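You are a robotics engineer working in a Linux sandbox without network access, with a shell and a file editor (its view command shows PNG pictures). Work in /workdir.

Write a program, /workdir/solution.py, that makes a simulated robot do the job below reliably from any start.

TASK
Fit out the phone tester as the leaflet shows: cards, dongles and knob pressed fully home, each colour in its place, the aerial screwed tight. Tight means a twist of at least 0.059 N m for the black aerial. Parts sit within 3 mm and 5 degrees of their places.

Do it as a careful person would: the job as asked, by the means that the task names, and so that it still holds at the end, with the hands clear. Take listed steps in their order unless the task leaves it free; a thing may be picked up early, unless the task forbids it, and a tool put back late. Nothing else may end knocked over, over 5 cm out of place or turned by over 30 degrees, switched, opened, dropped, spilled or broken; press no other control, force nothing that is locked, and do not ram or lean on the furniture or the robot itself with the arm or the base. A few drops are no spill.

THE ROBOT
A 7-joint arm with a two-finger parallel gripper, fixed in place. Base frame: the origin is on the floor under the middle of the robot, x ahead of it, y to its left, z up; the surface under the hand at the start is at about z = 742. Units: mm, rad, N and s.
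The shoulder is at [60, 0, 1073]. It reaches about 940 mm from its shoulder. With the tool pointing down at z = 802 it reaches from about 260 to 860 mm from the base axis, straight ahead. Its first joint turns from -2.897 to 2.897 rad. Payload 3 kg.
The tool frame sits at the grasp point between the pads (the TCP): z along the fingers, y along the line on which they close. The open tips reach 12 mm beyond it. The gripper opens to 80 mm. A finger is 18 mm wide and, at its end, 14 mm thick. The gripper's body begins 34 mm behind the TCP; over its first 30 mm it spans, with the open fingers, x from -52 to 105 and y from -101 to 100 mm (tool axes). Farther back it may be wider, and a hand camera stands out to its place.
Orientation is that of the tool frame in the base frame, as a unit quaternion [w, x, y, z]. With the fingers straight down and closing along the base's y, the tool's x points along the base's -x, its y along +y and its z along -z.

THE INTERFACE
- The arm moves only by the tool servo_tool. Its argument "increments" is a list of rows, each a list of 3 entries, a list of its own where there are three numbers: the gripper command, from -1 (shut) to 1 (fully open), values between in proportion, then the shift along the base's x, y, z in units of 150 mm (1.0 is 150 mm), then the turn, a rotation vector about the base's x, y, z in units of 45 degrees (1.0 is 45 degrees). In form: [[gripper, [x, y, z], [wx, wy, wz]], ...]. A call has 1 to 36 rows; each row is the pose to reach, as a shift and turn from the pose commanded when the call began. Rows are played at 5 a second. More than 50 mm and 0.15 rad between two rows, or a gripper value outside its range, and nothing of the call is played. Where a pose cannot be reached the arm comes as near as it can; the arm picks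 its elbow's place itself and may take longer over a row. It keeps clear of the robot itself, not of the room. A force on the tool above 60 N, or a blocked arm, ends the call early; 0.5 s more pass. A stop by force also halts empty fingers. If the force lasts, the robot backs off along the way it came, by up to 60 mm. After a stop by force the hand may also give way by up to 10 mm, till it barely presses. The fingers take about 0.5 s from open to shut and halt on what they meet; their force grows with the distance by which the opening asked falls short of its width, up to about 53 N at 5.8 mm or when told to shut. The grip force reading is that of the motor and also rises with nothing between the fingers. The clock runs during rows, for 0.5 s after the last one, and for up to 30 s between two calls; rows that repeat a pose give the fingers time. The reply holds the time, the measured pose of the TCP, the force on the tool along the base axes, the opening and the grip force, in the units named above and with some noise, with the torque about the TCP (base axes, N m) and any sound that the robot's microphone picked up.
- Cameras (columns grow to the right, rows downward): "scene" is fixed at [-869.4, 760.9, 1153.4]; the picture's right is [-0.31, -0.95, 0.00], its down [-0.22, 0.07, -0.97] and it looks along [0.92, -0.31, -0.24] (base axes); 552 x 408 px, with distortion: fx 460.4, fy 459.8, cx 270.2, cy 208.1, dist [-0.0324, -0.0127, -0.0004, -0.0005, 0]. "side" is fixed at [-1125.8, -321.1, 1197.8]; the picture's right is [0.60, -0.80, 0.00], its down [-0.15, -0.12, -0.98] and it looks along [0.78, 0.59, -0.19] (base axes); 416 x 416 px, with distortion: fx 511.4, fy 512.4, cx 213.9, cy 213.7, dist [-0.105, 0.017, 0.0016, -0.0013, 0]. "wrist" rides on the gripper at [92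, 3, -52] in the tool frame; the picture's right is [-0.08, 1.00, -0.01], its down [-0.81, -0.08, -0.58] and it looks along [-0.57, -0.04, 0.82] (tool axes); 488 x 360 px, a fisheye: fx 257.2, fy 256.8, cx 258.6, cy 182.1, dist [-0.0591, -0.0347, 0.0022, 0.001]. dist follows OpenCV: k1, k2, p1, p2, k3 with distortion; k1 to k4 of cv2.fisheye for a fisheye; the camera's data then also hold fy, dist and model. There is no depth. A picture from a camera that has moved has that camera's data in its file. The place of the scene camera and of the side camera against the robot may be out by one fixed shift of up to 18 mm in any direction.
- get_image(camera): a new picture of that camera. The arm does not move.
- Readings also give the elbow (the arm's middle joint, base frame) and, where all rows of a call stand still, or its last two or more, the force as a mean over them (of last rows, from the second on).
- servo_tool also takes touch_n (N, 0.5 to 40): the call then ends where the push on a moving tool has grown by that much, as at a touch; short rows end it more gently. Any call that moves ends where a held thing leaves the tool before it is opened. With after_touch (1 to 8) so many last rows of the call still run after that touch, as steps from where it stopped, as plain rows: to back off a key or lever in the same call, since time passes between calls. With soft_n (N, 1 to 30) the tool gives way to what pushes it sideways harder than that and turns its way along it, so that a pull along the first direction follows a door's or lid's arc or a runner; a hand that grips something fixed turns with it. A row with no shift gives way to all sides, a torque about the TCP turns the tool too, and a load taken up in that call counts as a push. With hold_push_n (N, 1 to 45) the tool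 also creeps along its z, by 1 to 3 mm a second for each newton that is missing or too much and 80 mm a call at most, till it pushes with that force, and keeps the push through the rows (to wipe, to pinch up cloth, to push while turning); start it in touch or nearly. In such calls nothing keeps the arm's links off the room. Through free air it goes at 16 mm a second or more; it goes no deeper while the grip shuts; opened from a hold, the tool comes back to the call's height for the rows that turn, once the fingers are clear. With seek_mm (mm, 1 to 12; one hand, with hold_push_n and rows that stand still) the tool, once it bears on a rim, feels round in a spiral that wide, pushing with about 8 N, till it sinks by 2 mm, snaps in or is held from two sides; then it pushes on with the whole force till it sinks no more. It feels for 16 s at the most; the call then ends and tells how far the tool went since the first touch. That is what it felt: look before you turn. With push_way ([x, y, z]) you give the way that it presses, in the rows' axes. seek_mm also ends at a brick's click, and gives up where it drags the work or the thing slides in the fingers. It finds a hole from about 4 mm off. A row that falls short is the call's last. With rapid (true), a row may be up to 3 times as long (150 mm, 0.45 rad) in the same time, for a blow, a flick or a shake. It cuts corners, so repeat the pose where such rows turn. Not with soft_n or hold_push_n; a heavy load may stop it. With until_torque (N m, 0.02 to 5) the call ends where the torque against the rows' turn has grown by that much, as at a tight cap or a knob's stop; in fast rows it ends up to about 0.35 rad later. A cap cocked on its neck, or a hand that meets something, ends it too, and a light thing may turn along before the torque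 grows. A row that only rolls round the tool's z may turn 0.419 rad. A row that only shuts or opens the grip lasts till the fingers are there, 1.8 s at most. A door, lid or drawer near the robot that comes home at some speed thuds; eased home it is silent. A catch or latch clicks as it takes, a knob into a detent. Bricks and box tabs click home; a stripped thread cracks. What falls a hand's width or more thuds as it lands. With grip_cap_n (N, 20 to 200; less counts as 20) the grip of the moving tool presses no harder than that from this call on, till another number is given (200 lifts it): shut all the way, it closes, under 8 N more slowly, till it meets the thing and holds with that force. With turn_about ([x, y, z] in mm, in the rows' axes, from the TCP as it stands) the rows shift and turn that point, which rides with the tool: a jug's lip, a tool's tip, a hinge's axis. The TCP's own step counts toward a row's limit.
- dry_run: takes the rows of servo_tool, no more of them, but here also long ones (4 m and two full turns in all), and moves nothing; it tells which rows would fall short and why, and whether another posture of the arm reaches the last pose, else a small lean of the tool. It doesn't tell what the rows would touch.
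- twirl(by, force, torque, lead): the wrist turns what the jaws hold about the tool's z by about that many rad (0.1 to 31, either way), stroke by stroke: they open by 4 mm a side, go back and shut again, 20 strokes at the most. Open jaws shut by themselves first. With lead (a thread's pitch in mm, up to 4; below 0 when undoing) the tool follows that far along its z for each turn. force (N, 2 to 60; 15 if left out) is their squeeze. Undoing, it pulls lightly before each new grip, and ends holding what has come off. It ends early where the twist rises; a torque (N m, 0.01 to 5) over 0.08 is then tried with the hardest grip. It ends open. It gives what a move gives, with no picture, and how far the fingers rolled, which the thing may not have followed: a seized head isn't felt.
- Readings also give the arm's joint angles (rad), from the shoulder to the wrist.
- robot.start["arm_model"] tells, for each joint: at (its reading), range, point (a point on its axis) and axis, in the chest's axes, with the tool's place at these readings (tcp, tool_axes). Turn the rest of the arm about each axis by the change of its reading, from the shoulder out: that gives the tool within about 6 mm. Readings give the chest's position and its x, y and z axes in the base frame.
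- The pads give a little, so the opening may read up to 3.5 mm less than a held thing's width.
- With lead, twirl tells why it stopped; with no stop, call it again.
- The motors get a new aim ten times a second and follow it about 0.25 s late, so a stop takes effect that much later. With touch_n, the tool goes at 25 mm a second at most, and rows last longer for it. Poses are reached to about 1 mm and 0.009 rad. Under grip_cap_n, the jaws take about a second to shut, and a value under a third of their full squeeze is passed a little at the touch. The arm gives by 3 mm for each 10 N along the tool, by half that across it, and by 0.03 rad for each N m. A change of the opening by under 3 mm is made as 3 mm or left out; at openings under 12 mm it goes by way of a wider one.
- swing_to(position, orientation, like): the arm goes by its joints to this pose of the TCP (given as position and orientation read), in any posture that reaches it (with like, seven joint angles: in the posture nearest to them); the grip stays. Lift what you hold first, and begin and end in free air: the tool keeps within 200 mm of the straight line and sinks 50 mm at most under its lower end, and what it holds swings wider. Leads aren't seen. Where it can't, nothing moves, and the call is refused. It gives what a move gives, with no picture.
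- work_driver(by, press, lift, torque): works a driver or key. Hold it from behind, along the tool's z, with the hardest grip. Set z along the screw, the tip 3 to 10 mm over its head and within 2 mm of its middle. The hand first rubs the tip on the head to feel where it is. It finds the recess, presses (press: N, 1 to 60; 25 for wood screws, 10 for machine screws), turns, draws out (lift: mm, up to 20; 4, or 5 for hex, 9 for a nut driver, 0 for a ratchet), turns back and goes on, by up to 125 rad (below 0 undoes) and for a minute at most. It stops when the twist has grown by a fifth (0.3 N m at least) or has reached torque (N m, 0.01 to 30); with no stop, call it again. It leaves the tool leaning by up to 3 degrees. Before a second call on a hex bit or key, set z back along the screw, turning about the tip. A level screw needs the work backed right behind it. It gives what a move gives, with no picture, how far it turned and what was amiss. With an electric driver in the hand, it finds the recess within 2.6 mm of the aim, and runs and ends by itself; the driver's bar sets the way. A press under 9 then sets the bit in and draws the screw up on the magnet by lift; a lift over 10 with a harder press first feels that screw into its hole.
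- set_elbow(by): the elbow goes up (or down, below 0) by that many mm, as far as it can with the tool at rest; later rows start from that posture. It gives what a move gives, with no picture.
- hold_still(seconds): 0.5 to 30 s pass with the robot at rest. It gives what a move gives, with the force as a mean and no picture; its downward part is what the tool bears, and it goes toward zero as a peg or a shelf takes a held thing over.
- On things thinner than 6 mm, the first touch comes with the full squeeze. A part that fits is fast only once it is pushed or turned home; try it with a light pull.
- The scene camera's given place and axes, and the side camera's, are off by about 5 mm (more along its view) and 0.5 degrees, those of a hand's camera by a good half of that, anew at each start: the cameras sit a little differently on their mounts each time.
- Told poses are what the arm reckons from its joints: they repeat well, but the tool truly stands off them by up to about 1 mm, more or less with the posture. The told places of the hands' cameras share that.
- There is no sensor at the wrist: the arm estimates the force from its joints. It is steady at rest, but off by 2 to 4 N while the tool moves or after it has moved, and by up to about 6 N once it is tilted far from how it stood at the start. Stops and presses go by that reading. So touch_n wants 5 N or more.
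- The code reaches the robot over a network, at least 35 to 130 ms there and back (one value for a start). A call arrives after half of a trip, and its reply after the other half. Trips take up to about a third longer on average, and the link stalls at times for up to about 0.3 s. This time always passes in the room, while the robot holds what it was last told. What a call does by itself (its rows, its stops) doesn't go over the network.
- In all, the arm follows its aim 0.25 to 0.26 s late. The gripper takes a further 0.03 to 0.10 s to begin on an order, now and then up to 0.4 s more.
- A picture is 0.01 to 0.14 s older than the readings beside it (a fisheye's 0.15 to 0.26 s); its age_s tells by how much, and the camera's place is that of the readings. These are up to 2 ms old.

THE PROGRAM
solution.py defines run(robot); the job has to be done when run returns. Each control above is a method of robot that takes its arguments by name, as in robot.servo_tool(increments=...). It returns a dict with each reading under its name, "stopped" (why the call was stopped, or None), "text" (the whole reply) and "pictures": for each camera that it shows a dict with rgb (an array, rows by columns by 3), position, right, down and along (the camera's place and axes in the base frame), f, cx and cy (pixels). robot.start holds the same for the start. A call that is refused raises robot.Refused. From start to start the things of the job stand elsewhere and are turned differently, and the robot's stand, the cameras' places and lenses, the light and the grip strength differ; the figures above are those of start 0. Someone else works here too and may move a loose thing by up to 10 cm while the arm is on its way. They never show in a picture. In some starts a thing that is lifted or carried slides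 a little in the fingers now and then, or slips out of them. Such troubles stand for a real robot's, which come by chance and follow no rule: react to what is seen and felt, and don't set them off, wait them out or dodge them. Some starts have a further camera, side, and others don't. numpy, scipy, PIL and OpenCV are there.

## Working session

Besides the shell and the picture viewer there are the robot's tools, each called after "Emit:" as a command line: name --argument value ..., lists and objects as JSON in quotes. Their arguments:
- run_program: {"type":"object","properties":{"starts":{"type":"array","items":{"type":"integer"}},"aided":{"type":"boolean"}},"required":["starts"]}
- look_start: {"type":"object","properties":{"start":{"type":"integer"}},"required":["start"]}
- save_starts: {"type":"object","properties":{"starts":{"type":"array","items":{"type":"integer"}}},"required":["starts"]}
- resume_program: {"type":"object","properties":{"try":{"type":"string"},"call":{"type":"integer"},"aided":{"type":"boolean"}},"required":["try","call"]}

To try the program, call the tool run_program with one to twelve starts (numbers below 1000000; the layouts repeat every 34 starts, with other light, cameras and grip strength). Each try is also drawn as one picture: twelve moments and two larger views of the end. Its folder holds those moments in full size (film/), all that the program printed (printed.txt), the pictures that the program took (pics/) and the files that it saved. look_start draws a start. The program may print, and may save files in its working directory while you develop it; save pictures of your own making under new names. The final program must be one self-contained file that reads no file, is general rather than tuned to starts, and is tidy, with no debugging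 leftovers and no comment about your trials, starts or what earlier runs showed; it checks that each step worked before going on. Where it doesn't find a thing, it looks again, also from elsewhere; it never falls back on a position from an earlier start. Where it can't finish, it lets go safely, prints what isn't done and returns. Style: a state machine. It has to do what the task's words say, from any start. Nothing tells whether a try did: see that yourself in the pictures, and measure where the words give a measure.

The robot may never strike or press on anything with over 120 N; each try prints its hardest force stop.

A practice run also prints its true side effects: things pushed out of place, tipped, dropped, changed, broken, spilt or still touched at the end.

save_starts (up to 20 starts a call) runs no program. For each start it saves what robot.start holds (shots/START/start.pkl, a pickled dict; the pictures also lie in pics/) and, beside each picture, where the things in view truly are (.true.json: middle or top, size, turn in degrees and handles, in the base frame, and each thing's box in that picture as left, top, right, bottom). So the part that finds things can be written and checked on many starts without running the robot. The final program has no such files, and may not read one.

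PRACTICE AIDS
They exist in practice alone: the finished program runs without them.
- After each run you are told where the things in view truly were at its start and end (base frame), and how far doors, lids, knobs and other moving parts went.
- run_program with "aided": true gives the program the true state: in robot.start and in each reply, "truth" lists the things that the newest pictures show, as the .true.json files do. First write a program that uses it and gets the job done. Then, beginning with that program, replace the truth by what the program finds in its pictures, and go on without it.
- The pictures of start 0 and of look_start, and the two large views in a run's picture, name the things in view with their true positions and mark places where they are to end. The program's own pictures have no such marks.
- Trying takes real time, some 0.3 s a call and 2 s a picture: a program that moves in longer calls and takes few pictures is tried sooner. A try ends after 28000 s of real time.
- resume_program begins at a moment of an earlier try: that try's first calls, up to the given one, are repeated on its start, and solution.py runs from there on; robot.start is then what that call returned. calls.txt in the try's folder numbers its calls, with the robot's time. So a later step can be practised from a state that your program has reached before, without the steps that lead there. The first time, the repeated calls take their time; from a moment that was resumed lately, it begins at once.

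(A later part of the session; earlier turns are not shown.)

```bash
cd /workdir; cat src/40_finders.py src/50_arm.py
```

```text
# ---------------------------------------------------------------------------------------------
# Finding the things
# ---------------------------------------------------------------------------------------------

def spot_tester(view):
    """A rough pose of the tester, a dark board with two rows of pale sockets, or None."""
    camera = view.camera
    level = ROUGH_BENCH_HEIGHT + BOARD + 5
    middle = camera.origin + camera.axes[:, 2] * (level - camera.origin[2]) / camera.axes[2, 2]
    chart = Chart(Pose.level(middle), 510, 510, 3)
    red, seen = blurred(view.colours(chart.points)[..., 0], 0.9), view.sees(chart.points)
    case = [(rectangle(0, 0, 235, 165), 1), (rectangle(0, 0, *BOARD_SIZE), 0)]
    sockets = [(rectangle(0, 0, 176, 108), 0)] + [
        (rectangle(*box.middle[:2], *2 * box.half[:2]), 1) for box in CARD_SOCKETS + USB_SOCKETS]
    _, rough = best_of(chart.peak(chart.likeness(red, seen, case, yaw) / 2
                                  + chart.likeness(red, seen, sockets, yaw), yaw)
                       for yaw in np.arange(0, 360, 7.5) * DEG)
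    pitch = COLUMNS[1] - COLUMNS[0]
    found = best_fit(fit([view], rough.child((shift, 0, -BOARD - 5), turn), tester_outline,
                         doubt(7, 6, 5, yaw=3, size=0.05), wide=True)
                     for shift in (-pitch, 0, pitch) for turn in (0, np.pi))
    return found.pose if found.support > 0.8 else None


def find_rack(views, tester, kind, screens):
    """The fit of the dark block in which parts of this kind stand."""
    width, depth, height = 2 * kind.rack[0].half
    patches = [(rectangle(0, 0, width + 50, depth + 30), 1), (rectangle(0, 0, width, depth), 0)]
    chart = Chart(tester.child((0, 0, height - 4)), 350, 210, 3)
    seen = np.array([view.sees(chart.points, screens) for view in views])
    shades = np.array([view.colours(chart.points).min(axis=2) for view in views])
    shade = (shades * seen).sum(axis=0) / np.maximum(seen.sum(axis=0), 1)
    yaws = np.arange(-90, 90, 5) * DEG
    scores = np.array([chart.likeness(shade, seen.sum(axis=0) > 2, patches, yaw) for yaw in yaws])
    fits = []
    for cell, rough in chart.peaks(scores.max(axis=0), 5, 40):
        rough = rough.child((0, 0, 4 - height), yaws[scores.argmax(axis=0)[cell]])
        parts = [Body(rough.child((0, y, kind.rest)), kind.solids) for y in SEATS]
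        fits.append(fit(views, rough, outline_of(kind.rack, DARKER, 5), doubt(9, 4, yaw=2),
                        screens + parts, wide=True))
    return best_fit(fits)


def find_leaflet(view, tester):
    """The fit of the leaflet, which stands behind the tester, by its dark drawings."""
    patches = [(rectangle(0, 145, 440, 270), 1)] + [(corners, 0) for corners in DARK_DRAWINGS]
    bench, scored = tester.origin[2], []
    for back, yaw in itertools.product(range(60, 286, 25), np.arange(-24, 25, 8) * DEG):
        stand = replace(tester, scale=1.0).child((0, back, 0), yaw)
        chart = Chart(sheet_of(stand).child((0, 138, 0)), 420, 156, 6)
        shade, seen = view.colours(chart.points).mean(axis=2), view.sees(chart.points)
        on_bench = np.abs(chart.points[..., 2] - bench) < 16
        scored += [chart.peak(chart.likeness(shade, seen, patches, 0, size) * on_bench, 0, size)
                   for size in (0.85, 0.93, 1.01, 1.09)]
    _, rough = best_of(scored)
    stretch = (bench - view.eye[2]) / (rough.origin[2] - view.eye[2])
    rough = Pose(view.eye + stretch * (rough.origin - view.eye), rough.axes, rough.scale * stretch)
    return fit([view], rough, leaflet_outline, doubt(5, 5, 1, yaw=3, size=0.03), wide=True)


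def disc_scores(views, chart, radius, tone, screens):
    """For each point of a chart, how well the views agree on a disc of this tone there."""
    total, weight = 0.0, 16.0
    for view in views:
        image = blurred(view.colours(chart.points) @ np.float32(tone), 0.7)
        seen = view.sees(chart.points, screens)
        for way in towards(np.arange(0, 360, 22.5) * DEG)[:, :2] / chart.cell:
            inner, outer = (np.round(way * (radius + side)).astype(int) for side in (-2, 2))
            step = np.roll(image, inner, (0, 1)) - np.roll(image, outer, (0, 1))
            counts = np.roll(seen, outer, (0, 1))
            total, weight = total + counts * step / (np.abs(step) + 10), weight + counts
    return total / weight


def find_standing(views, ground, half_width, kind, screens):
    """The fit of a round part that stands on this ground: the knob is known by its top, the
    aerial as a pile of dark discs."""
    heights, radius, tone = ((KNOB.top,), 10.2, BLUER) if kind is KNOB else ((20, 35, 50, 65), 4.5, DARKER)
    charts = [Chart(ground.child(height * UP), half_width, half_width, 2) for height in (0, *heights)]
    scores = sum(disc_scores(views, chart, radius, tone, screens) for chart in charts[1:])
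    return best_fit(fit(views, rough, kind.outline, doubt(1.5, 1.5), screens, wide=True)
                    for _, rough in charts[0].peaks(scores, 3, 15))


COLOUR_BINS = (40, 40, 20)


def colour_bins(rgb):
    """Sorts colours by their redness, blueness and brightness."""
    red, green, blue = np.moveaxis(np.log(rgb + 20), -1, 0)
    bins = (14 * (red - green) + 18, 14 * (blue - green) + 22, 2.5 * (red + green + blue) - 23)
    return np.ravel_multi_index([values.astype(int) for values in bins], COLOUR_BINS, mode="clip")


def colour_odds(bins):
    """The logarithm of how common each colour is among these."""
    counts = np.bincount(bins, minlength=np.prod(COLOUR_BINS)).reshape(COLOUR_BINS)
    return np.log(gaussian_filter(counts / len(bins), 0.6).ravel() + 2e-4)


def paint_odds(colour, draws):
    """The colour odds of a paint, in any shade and with some sheen."""
    shade, sheen = draws.uniform(0.45, 1.35, (4000, 1)), 50 * draws.uniform(size=(4000, 1)) ** 3 - 6
    return colour_odds(colour_bins(np.clip(colour * shade * draws.normal(1, 0.05, (4000, 3)) + sheen, 0, 255)))


class Hull:
    """The evidence that a part's paints fill points over the bench: that the views show those
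    paints there, rather than what is known to lie behind. It is kept for a block of cells."""
    HEIGHT = 120.0

    def __init__(self, views, ground, half_width, part, bodies):
        self.kind, self.size, self.draws = part.kind, ground.scale, np.random.default_rng(0)
        odds = [paint_odds(paint, self.draws) for paint in part.paints]
        self.pictures = [(view, *self.evidence(view, ground.origin[2], odds, bodies)) for view in views]
        self.cell = 1 + half_width / 120
        self.corner = ground.origin - (half_width, half_width, 2 * self.cell)
        self.shape = (int(2 * half_width / self.cell),) * 2 + (int(self.HEIGHT / self.cell),)
        self.points = self.corner + self.cell * np.stack(np.indices(self.shape), -1).reshape(-1, 3)
        total, weight = self.weigh(self.points.reshape(self.shape[0], -1, 3))
        self.values = ((total - 2) / (weight + 1)).reshape(len(odds), -1)
        for sheet in (body for body in bodies if body.solids is SHEET):
            self.rule_out(sheet.pose.local(self.points)[:, 2] < 6)
        inside = [solid.middle + solid.half * self.draws.uniform(-0.85, 0.85, (int(3 * length(solid.half)), 3))
                  for solid in self.kind.solids]
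        self.inside = np.vstack(inside)
        self.paints = np.repeat(np.arange(len(inside)), [len(some) for some in inside])

    def weigh(self, points):
        """For a table of points: the summed evidence for each paint, and how many views see them."""
        total, weight = 0.0, 0.0
        for view, evidence, depth in self.pictures:
            pixels = view.project(points)
            seen = length(points - view.eye) < sample(depth, pixels) + self.cell / 2
            total = total + np.array([sample(image, pixels) * seen for image in evidence])
            weight = weight + seen
        return total, weight

    def match(self, pose):
        """The mean evidence for what is seen of the part at this pose."""
        total, weight = self.weigh(pose.world(self.inside)[None])
        return (total[self.paints, 0, np.arange(len(self.paints))].sum() - 40) / (weight.sum() + 20)

    def rule_out(self, cells):
        self.values[:, cells] = self.values.min()

    @staticmethod
    def evidence(view, bench_height, odds, bodies):
        """For each paint, a picture of the evidence for it; and how far each pixel sees."""
        rays, bins = view.rays(), colour_bins(blurred(view.rgb, 0.6))
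        depths = np.array([(bench_height - view.eye[2]) / np.minimum(rays[..., 2], -0.01)]
                          + [body.entry(view.eye, rays) for body in bodies])
        free = (view.field > 0) & np.isinf(view.hand.entry(view.eye, rays, 1.5))
        behind, usual = depths.argmin(axis=0), np.zeros(bins.shape)
        for thing in np.unique(behind[free]):
            shown = free & (behind == thing)
            usual[shown] = colour_odds(bins[shown])[bins[shown]]
        return ([np.float32(np.clip(paint[bins] - usual, -2.5, 1.5)) for paint in odds],
                np.float32(depths.min(axis=0) * free))

    def at(self, points, paints):
        cells = np.moveaxis(np.round((points - self.corner) / self.cell).astype(int), -1, 0)
        return self.values[paints, np.ravel_multi_index(cells, self.shape, mode="clip")]

    def take_best_pose(self):
        """Breeds the pose with the most evidence within the part and the least for its first
        paint round about it, and rules it out for the next time."""
        kind, draws = self.kind, self.draws
        around = kind.middle + draws.uniform(-50, 50, (4000, 3))
        around = around[np.abs(Body(Pose.level((0, 0, 0)), kind.solids).distance(around) - 3 - self.cell) < 2]
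        inside, around = (self.size * (points - kind.middle) for points in (self.inside, around[:60]))
        block = self.values[0].reshape(self.shape)
        likely = np.argsort((gaussian_filter(block, 12 / self.cell) / 2 - gaussian_filter(block, 1)).ravel())
        middles, turns = self.points[likely[:1500]], Rotation.random(1500, random_state=0)
        for shake, keep in zip(np.geomspace(8, 0.3, 12), np.geomspace(800, 20, 12).astype(int)):
            parents = draws.integers(len(middles), size=6000)
            flips = np.eye(12, 3)[draws.integers(12, size=6000)] * np.pi
            middles = middles[parents] + draws.normal(0, shake, (6000, 3))
            turns = (turns[parents] * Rotation.from_rotvec(flips)
                     * Rotation.from_rotvec(draws.normal(0, shake / 20, (6000, 3))))
            axes = turns.inv().as_matrix()
            scores = (self.at(middles[:, None] + inside @ axes, self.paints).mean(axis=1)
                      - np.maximum(self.at(middles[:, None] + around @ axes, 0) + 1, 0).mean(axis=1))
            best = np.argsort(-scores)[:keep]
            middles, turns = middles[best], turns[best]
        self.rule_out(length(self.points - middles[0]) < 0.5 * kind.top + 5)
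        return Pose(middles[0], turns[0].as_matrix(), self.size).child(-kind.middle)


def find_part(views, ground, half_width, part, bodies, places):
    """The merit and the pose of a part that sits in one of these places, or lies in any way
    within so far of a spot on the bench."""
    kind, hull = part.kind, Hull(views, ground, half_width, part, bodies)

    def judged(pose, spread):
        found = refit(views, pose, outline_of(kind.solids), Pose.level(pose.world(kind.middle)), spread, bodies)
        NOTE.append((found.support, hull.match(found.pose), found.pose))
        return found.support + 0.3 * hull.match(found.pose), found.pose

    loose = doubt(1.2, 1.2, 1.2, 3, 3, 3)
    best = best_of(judged(hull.take_best_pose(), loose) for _ in range(3))
    flips = [best[1].turned(np.pi * axis, best[1].world(kind.middle)) for axis in (np.zeros(3), *best[1].axes.T)]
    seated = [place.pose.child(yaw=turn) for place in places for turn in (0, np.pi)[:3 - min(kind.turns, 2)]]
    return best_of([best] + [judged(pose, loose) for pose in flips]
                   + [judged(pose, doubt(0.5, 0.5, 1.5, 1, 1)) for pose in seated])


NOTE = []
def lattice(xs, ys, zs):
    """Points that fill a block, given by its extent along each axis."""
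    ticks = [np.unique(np.linspace(np.min(span), np.max(span), 5)) for span in (xs, ys, zs)]
    return np.stack(np.meshgrid(*ticks), axis=-1).reshape(-1, 3)


def colour_at(views, points, screens=()):
    colours = np.vstack([view.colours(points)[view.sees(points, screens)] for view in views])
    if len(colours) < 5:
        raise Setback("a colour could not be seen")
    return np.median(colours, axis=0)


def name_colours(colours, white, palette):
    """Gives each colour its own name from the palette."""
    def features(rgb):
        logs = np.log(np.array(rgb, float) + 15)
        brightness = logs.mean(axis=1, keepdims=True)
        return np.hstack([logs - brightness, 0.5 * (brightness - brightness.mean())])

    cost = length(features(PAPER * np.array(colours) / white)[:, None]
                  - features(list(palette.values()))) ** 2
    rows, names = linear_sum_assignment(cost)
    if cost[rows, names].sum() > 0.55 * cost.mean() * len(rows):
        raise Setback("the colours could not be told apart")
    return [list(palette)[name] for name in names]


def tab_turn(views, card, height, screens=()):
    """0 if the white tab is at the +x end of this card's top, else half a turn."""
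    ends = [colour_at(views, card.child(yaw=turn).world(lattice((15.5, 18.5), (-1.5, 1.5), height)),
                      screens).min() for turn in (0, np.pi)]
    return 0.0 if ends[0] > ends[1] else np.pi


def read_plan(view, leaflet):
    """From the leaflet's view from above: the paper's white, and for cards and for dongles the
    colour, spot and turn of each."""
    sheet = sheet_of(leaflet)
    border = Edges.polygon(rectangle(0, 0, 199, 130), 0, DARKER, 8)
    drawing = fit([view], replace(sheet.child((*PLAN_MIDDLE, 0)), scale=sheet.scale * PLAN_SCALE),
                  lambda _eye: border, doubt(2, 2, 2, yaw=0.5), wide=True).sure("the view from above")
    white, plan = colour_at([view], drawing.world(lattice((-80, 80), (-88, -74), 0))), {}
    for kind, row in ((CARD, CARD_ROW), (DONGLE, DONGLE_ROW)):
        tops = [drawing.child((x, row, 0), QUARTER) for x in COLUMNS]
        patch = lattice((-0.25, 0.25), (-0.17, 0.17), 0) * (*kind.widths[::-1], 0)
        names = name_colours([colour_at([view], top.world(patch)) for top in tops], white, kind.palette)
        plan[kind] = [(name, (x, row), QUARTER + (kind is CARD and tab_turn([view], top, 0)))
                      for name, x, top in zip(names, COLUMNS, tops)]
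    return white, plan


def read_rack(views, rack, kind, white):
    """For each colour's name, the pose of that part in the rack and how it looks."""
    poses = [rack.child((0, y, kind.rest)) for y in SEATS]
    patch = lattice((-0.25, 0.25), 0, (41, 46)) * (kind.widths[1], 0, 1)
    colours = [colour_at(views, pose.world(patch)) for pose in poses]
    if kind is CARD:
        poses = [pose.child(yaw=tab_turn(views, pose, 47)) for pose in poses]
    return dict(zip(name_colours(colours, white, kind.palette), zip(poses, colours)))


# ---------------------------------------------------------------------------------------------
# The arm
# ---------------------------------------------------------------------------------------------

WIDE_OPEN = 80.0
UPPER_ARM, LOWER_ARM, FOREARM_KINK = 326.6, 392.8, 12.1 * DEG
HAND_LENGTH, WRIST_OFFSET = 207.0, 88.0
ARM_SPANS = (240.0, 716.5)
MOST_ROWS = 36


def hand_axes(heading, pitch=0.0, roll=0.0):
    """Fingers down and the camera facing the heading; a positive pitch raises its gaze."""
    return rotation(heading * UP) @ rotation((0, -pitch, 0)) @ rotation((roll, 0, 0)) * (-1, 1, -1)


@dataclass(frozen=True, eq=False)
class Posture:
    """How the arm stands, with its elbow up, for a pose of the tool."""
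    forearm: Pose
    roll: float      # of the last joint from the middle of its range, but for the tool's lean
    slack: float     # from the arm's limits: positive with a margin, -1 at them


class Arm:
    """Moves the robot by poses of its tool, and keeps its latest reading."""

    def __init__(self, robot):
        self.robot, self.reading, self.mount = robot, robot.start, Mount()
        model = robot.start["arm_model"]
        self.shoulder = np.add(robot.start["chest position"], model["point"][1])
        self.middle_roll, self.most_roll = np.mean(model["range"][6]), np.ptp(model["range"][6]) / 2
        self.camera = told_camera(robot.start["pictures"]["wrist"]).within(self.pose)
        self.asked_opening = WIDE_OPEN
        self.snapped = False

    @property
    def pose(self):
        return tool_pose(self.reading)

    @property
    def opening(self):
        return self.reading["width"]

    @property
    def force(self):
        return np.array(self.reading.get("mean force", self.reading["ft_force"]), float)

    def forearm(self, tool, roughly):
        """The forearm's pose, given roughly its direction, toward which the wrist is bent."""
        z = tool.axes[:, 2]
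        wrist = tool.origin - HAND_LENGTH * z - WRIST_OFFSET * unit(roughly - (roughly @ z) * z)
        reach = wrist - self.shoulder
        cosine = (LOWER_ARM ** 2 + reach @ reach - UPPER_ARM ** 2) / (2 * LOWER_ARM * length(reach))
        dip = np.arccos(min(cosine, 1)) - np.arcsin(unit(reach)[2]) + FOREARM_KINK
        return Pose(wrist, rotation(bearing(reach) * UP) @ rotation((0, dip, 0)))

    def posture(self, tool):
        x, y, z = tool.axes.T
        straight = self.forearm(tool, tool.origin - self.shoulder + 200 * UP)
        forearm = self.forearm(tool, self.forearm(tool, straight.axes[:, 0]).axes[:, 0])
        outward = rotation(swing(-UP, z)) @ towards(bearing(forearm.origin - self.shoulder))
        roll, bent = (np.arctan2(way @ y, -way @ x) for way in (outward, forearm.axes[:, 0]))
        roll, added = wrap(roll - self.middle_roll), np.clip(wrap(bent - roll), -1.1, 1.1)
        span = length(forearm.origin - self.shoulder)
        slack = min(span - ARM_SPANS[0], (ARM_SPANS[1] - span) / 3,
                    (self.most_roll - max(abs(roll), abs(roll + added))) / 0.08 - 1,
                    (0.5 - z @ straight.axes[:, 2]) / 0.04)
        return Posture(forearm, roll, slack)

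    def upright_between(self, start, goal):
        """The pose with the fingers down that lies half way between two poses."""
        point = (start.origin + goal.origin) / 2
        roll = (self.posture(start).roll + self.posture(goal).roll) / 2
        return Pose(point, hand_axes(bearing(point - self.shoulder) - roll - self.middle_roll))

    def path(self, waypoints, stride, turn):
        """Poses from the first waypoint on, turning the way that the last joint allows."""
        poses = []
        for start, goal in zip(waypoints, waypoints[1:]):
            tilt, shift = swing(start.axes[:, 2], goal.axes[:, 2]), goal.origin - start.origin
            first, last, untwisted = (self.posture(pose).roll for pose in
                                      (start, goal, Pose(goal.origin, rotation(tilt) @ start.axes)))
            twist = last - first - wrap(untwisted - first)
            count = int(max(length(shift) / stride, np.hypot(length(tilt), twist) / turn)) + 1
            poses += [Pose(start.origin + share * shift,
                           rotation(share * tilt) @ start.axes @ rotation(share * twist * UP))
                      for share in np.arange(1, count + 1) / count]
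        return poses

    def rows(self, poses, since):
        rows, turn = [], np.zeros(3)
        for pose in poses:
            short = rotation_vector(pose.axes @ since.axes.T)
            turn = short if length(short - turn) < np.pi else short - 2 * np.pi * unit(short)
            rows.append([2 * self.asked_opening / WIDE_OPEN - 1,
                         ((pose.origin - since.origin) / 150).tolist(), (turn / (45 * DEG)).tolist()])
        return rows

    def can_follow(self, waypoints):
        poses = self.path([self.pose, *waypoints], 150, 0.5)
        return "would fall short" not in self.robot.dry_run(increments=self.rows(poses, self.pose))

    def note(self, reading):
        """Keeps a reading, and gives the reason why its call was stopped, if it was."""
        self.reading = reading
        self.snapped |= "snap" in str(reading.get("heard"))
        return reading["stopped"] or ""

    def move(self, *waypoints, stride=35.0, rest=2, **touch):
        """Goes through the waypoints. With touch_n, tells whether it stopped at a touch."""
        since = self.pose
        poses = self.path([since, *waypoints], stride, 0.14)
        poses += poses[-1:] * rest
        for first in range(0, len(poses), MOST_ROWS):
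            some = poses[first:first + MOST_ROWS]
            stopped = self.note(self.robot.servo_tool(increments=self.rows(some, since), **touch))
            if any(key.startswith("out of reach") for key in self.reading):
                raise Setback("the arm fell short")
            if "left the tool" in stopped:
                raise Setback("it slipped out of the fingers")
            if stopped and not touch:
                raise Setback(f"the arm was {stopped}")
            if stopped:
                return True
            since = some[-1]
        return False

    def settle(self, goal):
        """Takes out what is left of the way to a pose."""
        for _ in range(2):
            left = goal.within(self.pose)
            if length(left.origin) > 0.4 or length(rotation_vector(left.axes)) > 0.006:
                self.move(goal, stride=10)

    def raise_elbow(self):
        """Puts the elbow back up if it has wandered to one side."""
        if abs(self.posture(self.pose).forearm.local(self.reading["elbow"])[1]) > 70:
            self.note(self.robot.set_elbow(by=300))

    def jaws(self, opening):
        if opening != self.asked_opening:
            self.asked_opening = float(opening)
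            self.move(self.pose, rest=1)

    def view(self):
        picture = self.robot.get_image(camera="wrist")["pictures"]["wrist"]
        return View(picture, told_camera(picture).holder(self.camera), self.opening, self.mount)

    def seek(self):
        """Feels round for the hole under the held thing, and tells whether it found one."""
        stopped = self.note(self.robot.servo_tool(increments=self.rows([self.pose] * 3, self.pose),
                                                  hold_push_n=10, seek_mm=5, push_way=[0, 0, -1]))
        return self.snapped or "it sank" in stopped

    def press(self, unloaded, most_force, lowest):
        """Presses down in steps, giving way sideways, till something snaps; then eases off."""
        start, asked = self.pose.origin, np.zeros(3)
        for _ in range(30):
            load = self.force - unloaded
            if self.snapped or load[2] > most_force or self.pose.origin[2] < lowest:
                break
            step = np.append(0.12 * load[:2], -2.0)
            asked += step
            self.move(self.pose.shifted(step))
        self.move(self.pose.shifted(self.pose.origin - start - asked), stride=5)

    def twirl(self, angle, torque, lead):
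        """Screws down what stands between the jaws, and tells whether that took the torque."""
        return "rose to the torque" in self.note(
            self.robot.twirl(by=angle, force=30, torque=torque, lead=lead))
```

```bash
cd /workdir; cat src/60_plan.py
```

```text
# ---------------------------------------------------------------------------------------------
# Choosing grasps, places and routes that keep clear of everything
# ---------------------------------------------------------------------------------------------

HOVER = 35.0
STEPS = (CARD, DONGLE, KNOB, AERIAL)
STANDING = 12 * DEG
LEANS = sorted(itertools.product(np.arange(-45, 31, 15) * DEG, np.arange(-14, 15, 14) * DEG), key=length)
SPARE_SPOTS = [(x, y, 0) for y in (-120, -165) for x in (-45, 105, -110, 30)]


@dataclass(frozen=True, eq=False)
class Place:
    pose: Pose       # of a part that sits there
    turns: int       # in so many equal turns it may sit there
    depth: float     # by so much it sinks in


class Status(Enum):
    WAITING = auto()
    HELD = auto()
    LOST = auto()
    FITTED = auto()


@dataclass(eq=False)
class Part:
    kind: Kind
    name: str
    paints: list
    home: Place
    pose: Pose       # where it was last known to be
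    status: Status = Status.WAITING

    def sits_in(self, place):
        offset = self.pose.origin - place.pose.origin
        return length(offset[:2]) < 3 and offset[2] < place.depth + 1 and self.pose.tilt < 10 * DEG


class Scene:
    """What is known of the things on the bench."""

    def __init__(self):
        self.tester, self.fixtures, self.parts = None, [], []
        self.seats = {kind: [] for kind in STEPS}

    def bodies(self, without=None, done=()):
        """All but one part; parts of the steps that are taken as done are in their homes."""
        return self.fixtures + [
            Body(part.home.pose if part.kind in done else part.pose, part.kind.solids)
            for part in self.parts
            if part is not without and part.status in (Status.WAITING, Status.FITTED)]

    def is_loose(self, part):
        return not any(part.sits_in(place) for place in (part.home, *self.seats[part.kind]))

    def standing_places(self, kind):
        spots = [Place(self.tester.child(spot), kind.turns, 0) for spot in SPARE_SPOTS]
        return spots if kind.is_round else self.seats[kind]

    def lying_places(self, kind, pose):
        """Places at the spare spots where the part leans as it does at this pose."""
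        middle, lowest = pose.world(kind.middle), Body(pose, kind.solids).surface()[:, 2].min()
        for spot, yaw in itertools.product(SPARE_SPOTS, np.arange(0, 360, 30) * DEG):
            shift = self.tester.world(spot) - (*middle[:2], lowest)
            yield Place(pose.turned(yaw * UP, middle).shifted(shift), 1, 0)

    def settled(self, kind, pose):
        """How a part comes to lie flat when it is let go at this pose on the bench."""
        height = self.tester.origin[2] + pose.scale * max(solid.half[1] for solid in kind.solids)
        face, axis = np.copysign(UP, pose.axes[2, 1]), towards(bearing(pose.axes[:, 2]))
        return Pose(np.append(pose.world(kind.middle)[:2], height),
                    np.array([np.cross(face, axis), face, axis]).T, pose.scale).child(-kind.middle)


@dataclass(frozen=True, eq=False)
class Grasp:
    kind: Kind
    held: Pose       # the part within the tool's frame
    width: float
    opening: float
    bite: float      # by so much the fingertips reach under the grasp point


def way_out(tool):
    """The most upward direction in which open jaws can leave what is between them."""
    return unit(UP - tool.axes[2, 1] * tool.axes[:, 1])


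def backed_off(tool, distance=HOVER):
    return tool.shifted(distance * way_out(tool))


def lean_of(tool):
    return np.pi - tool.tilt


def ranked(scored):
    return sorted((entry for entry in scored if entry[0] < np.inf), key=lambda entry: entry[0])


def least(scored):
    return min(scored, key=lambda entry: entry[0], default=(np.inf, None))


class Space:
    """The free room for the arm while it deals with one part."""
    PLENTY = 25.0

    def __init__(self, arm, scene, part=None, done=()):
        self.arm, self.scene, self.part = arm, scene, part
        self.bench = scene.tester.origin[2] if scene.tester else ROUGH_BENCH_HEIGHT
        self.points = np.vstack([np.empty((0, 3))]
                                + [body.surface() for body in scene.bodies(part, done)])
        self.camera = (Box(*(arm.camera.world((0, 0, -8))[:, None] + (0, 0))),)

    def gap_to(self, body, margin=0.0):
        corners, reach = body.corners(), self.PLENTY + margin
        low, high = corners.min(axis=0), corners.max(axis=0)
        near = self.points[self.points[:, 2] > low[2] - reach]
        near = near[((near > low - reach) & (near < high + reach)).all(axis=1)]
        return min(body.distance(near).min(initial=reach), low[2] - self.bench) - margin

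    def gap(self, tool, opening, grasp=None, slack=0.0):
        """The room round the arm, and round what it holds; negative if it cannot be there."""
        posture = self.arm.posture(tool)
        bodies = [(Body(tool, HAND), 1.5), (Body(tool, self.camera), CAMERA_RADIUS),
                  (Body(tool, fingers(round(opening))), 0), (Body(posture.forearm, FOREARM), 0)]
        if grasp:
            bodies.append((Body(tool.carrying(grasp.held), grasp.kind.solids), 0))
        gap = self.PLENTY if posture.slack > slack else -1.0
        for body, margin in bodies:
            if gap > 0:
                gap = min(gap, self.gap_to(body, margin))
        return gap

    def awkwardness(self, tool, opening):
        """Small for a roomy pose with the wrist in mid range, infinite for an impossible one."""
        if self.gap(tool, opening) < 0.2 or self.arm.posture(tool.raised(80)).slack < -0.5:
            return np.inf
        tightness = 4 / max(self.gap(backed_off(tool, 2), opening), 0.2)
        posture = self.arm.posture(tool)
        return tightness + (posture.roll / self.arm.most_roll) ** 6 + 0.5 * max(1 - posture.slack, 0)

    def route(self, goal, grasp=None):
        """Waypoints to the goal, over whatever stands between, or None."""
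        arm, start = self.arm, self.arm.pose
        for upright, rise in itertools.product((False, True), range(0, 250, 12)):
            level = min(start.origin[2], goal.origin[2]) + rise
            first, last = (pose.raised(max(level - pose.origin[2], 0)) for pose in (start, goal))
            over = [first, arm.upright_between(first, last), last] if upright else [first, last]
            if (all(self.gap(pose, arm.opening, grasp, -1) > 10
                    for pose in over + arm.path(over, 15, 0.12))
                    and arm.can_follow([*over, goal])):
                return [*over, goal]
        return None

    def grasp_at(self, tool, pose, width, clearance):
        """(awkwardness, grasp) with the tool here or, on a fallen part, as deep as it can go."""
        opening, bite = round(width) + clearance, np.abs(way_out(tool) @ tool.axes) @ (9, 0, FINGERTIP)
        back = int(bite - 1) if pose.tilt > STANDING else 0
        while back > 0 and self.gap(backed_off(tool, back - 1), opening) > 0.3:
            back -= 1
        tool, bite = backed_off(tool, back), bite - back
        return (self.awkwardness(tool, opening) + max(3 - bite, 0),
                Grasp(self.part.kind, pose.within(tool), width, opening, bite))

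    def grasps(self, pose):
        """(awkwardness, grasp) for the ways to take the part squarely at this pose."""
        kind, size, stands = self.part.kind, pose.scale, pose.tilt <= STANDING
        sides = 4 if not kind.is_round else kind.turns if stands else 2
        found = {}
        for height, side, pitch in itertools.product([kind.grip] if stands else kind.fallen_grips,
                                                     range(sides), np.arange(-90, 91, 5 if stands else 2.5) * DEG):
            heading = 2 * np.pi * side / sides + kind.is_round * bearing(pose.axes[2])
            by_edges = sides == 4 and side % 2
            tool = pose.carrying(Pose(size * height * UP, hand_axes(heading, pitch))).child(-kind.inset * UP)
            if lean_of(tool) < 55 * DEG and abs(tool.axes[2, 1]) < 0.7:
                cost, grasp = self.grasp_at(tool, pose, size * kind.widths[by_edges], 12)
                found.setdefault((height, pitch, side * (sides <= 4)), []).append(
                    (cost + 2 * np.hypot(pitch, lean_of(tool)) + 2 * by_edges, grasp))
        return ranked(least(alike) for alike in found.values())

    def pinches(self):
        """Like grasps, but from any side and anywhere along the part, which may turn in the jaws."""
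        kind, pose, found = self.part.kind, self.part.pose, []
        points = Body(pose, kind.solids).surface(2)
        for lean, share, heading in itertools.product(LEANS, np.arange(0.2, 1, 0.15), range(0, 360, 15)):
            tool = Pose(pose.world(share * kind.top * UP),
                        hand_axes(bearing(pose.axes[:, 2]) + heading * DEG, *lean))
            beside, across, _ = tool.local(points).T
            between = np.abs(beside) < 10
            low, high = across[between].min(), across[between].max()
            turn = (np.ptp(across) > high - low + 3) * np.arcsin(0.99 * abs(tool.axes[:, 1] @ pose.axes[:, 2]))
            if high - low < WIDE_OPEN - 18 and turn < 48 * DEG:
                cost, grasp = self.grasp_at(tool.child((0, (low + high) / 2, 0)), pose, high - low, 8)
                on_pads = across[between & (pose.holder(grasp.held).local(points)[:, 2] < FINGERTIP - 3)]
                if len(on_pads) and np.ptp(on_pads) > 0.85 * grasp.width:
                    found.append((cost + 4 * turn + 2 * lean_of(tool) + 3 * abs(share - 0.6), grasp))
        return ranked(found)

    def placing(self, grasp, place):
        """The awkwardness and the tool's pose for the best way to set a held part in a place."""
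        tools = [place.pose.child(yaw=2 * np.pi * turn / place.turns).holder(grasp.held)
                 for turn in range(place.turns)]
        return least((self.awkwardness(tool, grasp.opening), tool) for tool in tools)

    def best_grasp(self, grasps, place):
        """The best of these grasps for bringing the part to a place, or None."""
        best = np.inf, None
        if self.gap_to(Body(place.pose.raised(place.depth + 4), self.part.kind.solids)) > 3:
            for cost, grasp in grasps:
                if cost < best[0]:
                    best = least([best, (cost + self.placing(grasp, place)[0], grasp)])
        return best[1]

    def leg(self, grasps, places, leads_on):
        """The grasp and the first of these places to bring the part to, if it leads on."""
        for place in places:
            grasp = self.best_grasp(grasps, place)
            if grasp and leads_on(place):
                return grasp, place
        return None

    def way_home(self, pose):
        """The first leg from a pose: home, or to a place where the part can be taken anew."""
        home = self.part.home
        return self.leg(self.grasps(pose), [home, *self.scene.standing_places(self.part.kind)],
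                        lambda place: place is home or self.best_grasp(self.grasps(place.pose), home))

    def later(self):
        """The space once all other parts up to this part's step are fitted."""
        return Space(self.arm, self.scene, self.part, STEPS[:STEPS.index(self.part.kind) + 1])

    def way_aside(self):
        """A leg to a spare spot, from which there will be a way home."""
        scene, kind, pose, later = self.scene, self.part.kind, self.part.pose, self.later()
        if pose.tilt <= STANDING:
            return self.leg(self.grasps(pose), scene.standing_places(kind),
                            lambda place: later.way_home(place.pose))
        pinches, places = self.pinches(), list(scene.lying_places(kind, pose))
        leads_on = lru_cache(lambda place: later.way_home(scene.settled(kind, place.pose)))
        return self.leg(pinches[:4], places, leads_on) or self.leg(pinches[4:30], places, leads_on)

    def stroke(self):
        """The first and last pose of shut fingertips that drag the part into the open, or None."""
        kind, pose, shifts, tools = self.part.kind, self.part.pose, [], []
        open_bench = self.scene.tester.world(np.mean(SPARE_SPOTS, axis=0))
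        for way in towards(self.scene.tester.yaw + np.arange(0, 360, 15) * DEG):
            for shift in np.arange(10, 200, 10)[:, None] * way:
                if self.gap_to(Body(pose.shifted(shift + 2 * UP), kind.solids)) < 0:
                    break
                end = pose.world(kind.middle) + shift
                crowding = max(70 - length((self.points - end)[:, :2]).min(), 0)
                if length(shift) > 15:
                    shifts.append((4 * crowding + length(end - open_bench) + length(shift), shift))
        for share, heading, lean in itertools.product((0.55, 0.35, 0.75), range(0, 360, 10), LEANS):
            over = pose.world(share * kind.top * UP) + 100 * UP
            tool = Pose(over, hand_axes(heading * DEG, *lean))
            tips = over[2] - Body(tool, fingers(0)).corners()[:, 2].min()
            tool = tool.raised(tips - min(Body(pose, kind.solids).entry(over, -UP), 100))
            tools.append((self.awkwardness(tool, 0) + 3 * lean_of(tool) + 5 * abs(share - 0.55), tool))
        for (_, shift), (_, tool) in itertools.product(ranked(shifts)[:40], ranked(tools)[:60]):
            if all(self.gap(tool.shifted(share * shift), 0) > 1 for share in np.linspace(1, 0.1, 10)):
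                return tool, tool.shifted(shift)
        return None

    def over(self, point, opening):
        """The roomiest pose of the tool at a point. It leans only if it has to."""
        outward = towards(bearing(point - self.arm.shoulder))
        for lean in np.arange(0, 9, 0.5) * DEG:
            tools = [Pose(point, rotation(lean * np.cross(outward, UP)) @ hand_axes(heading))
                     for heading in self.scene.tester.yaw + np.arange(0, 360, 15) * DEG]
            cost, tool = least((self.awkwardness(tool, opening), tool) for tool in tools)
            if cost < np.inf:
                return tool
        raise Setback("there is no room for the hand over it")
```

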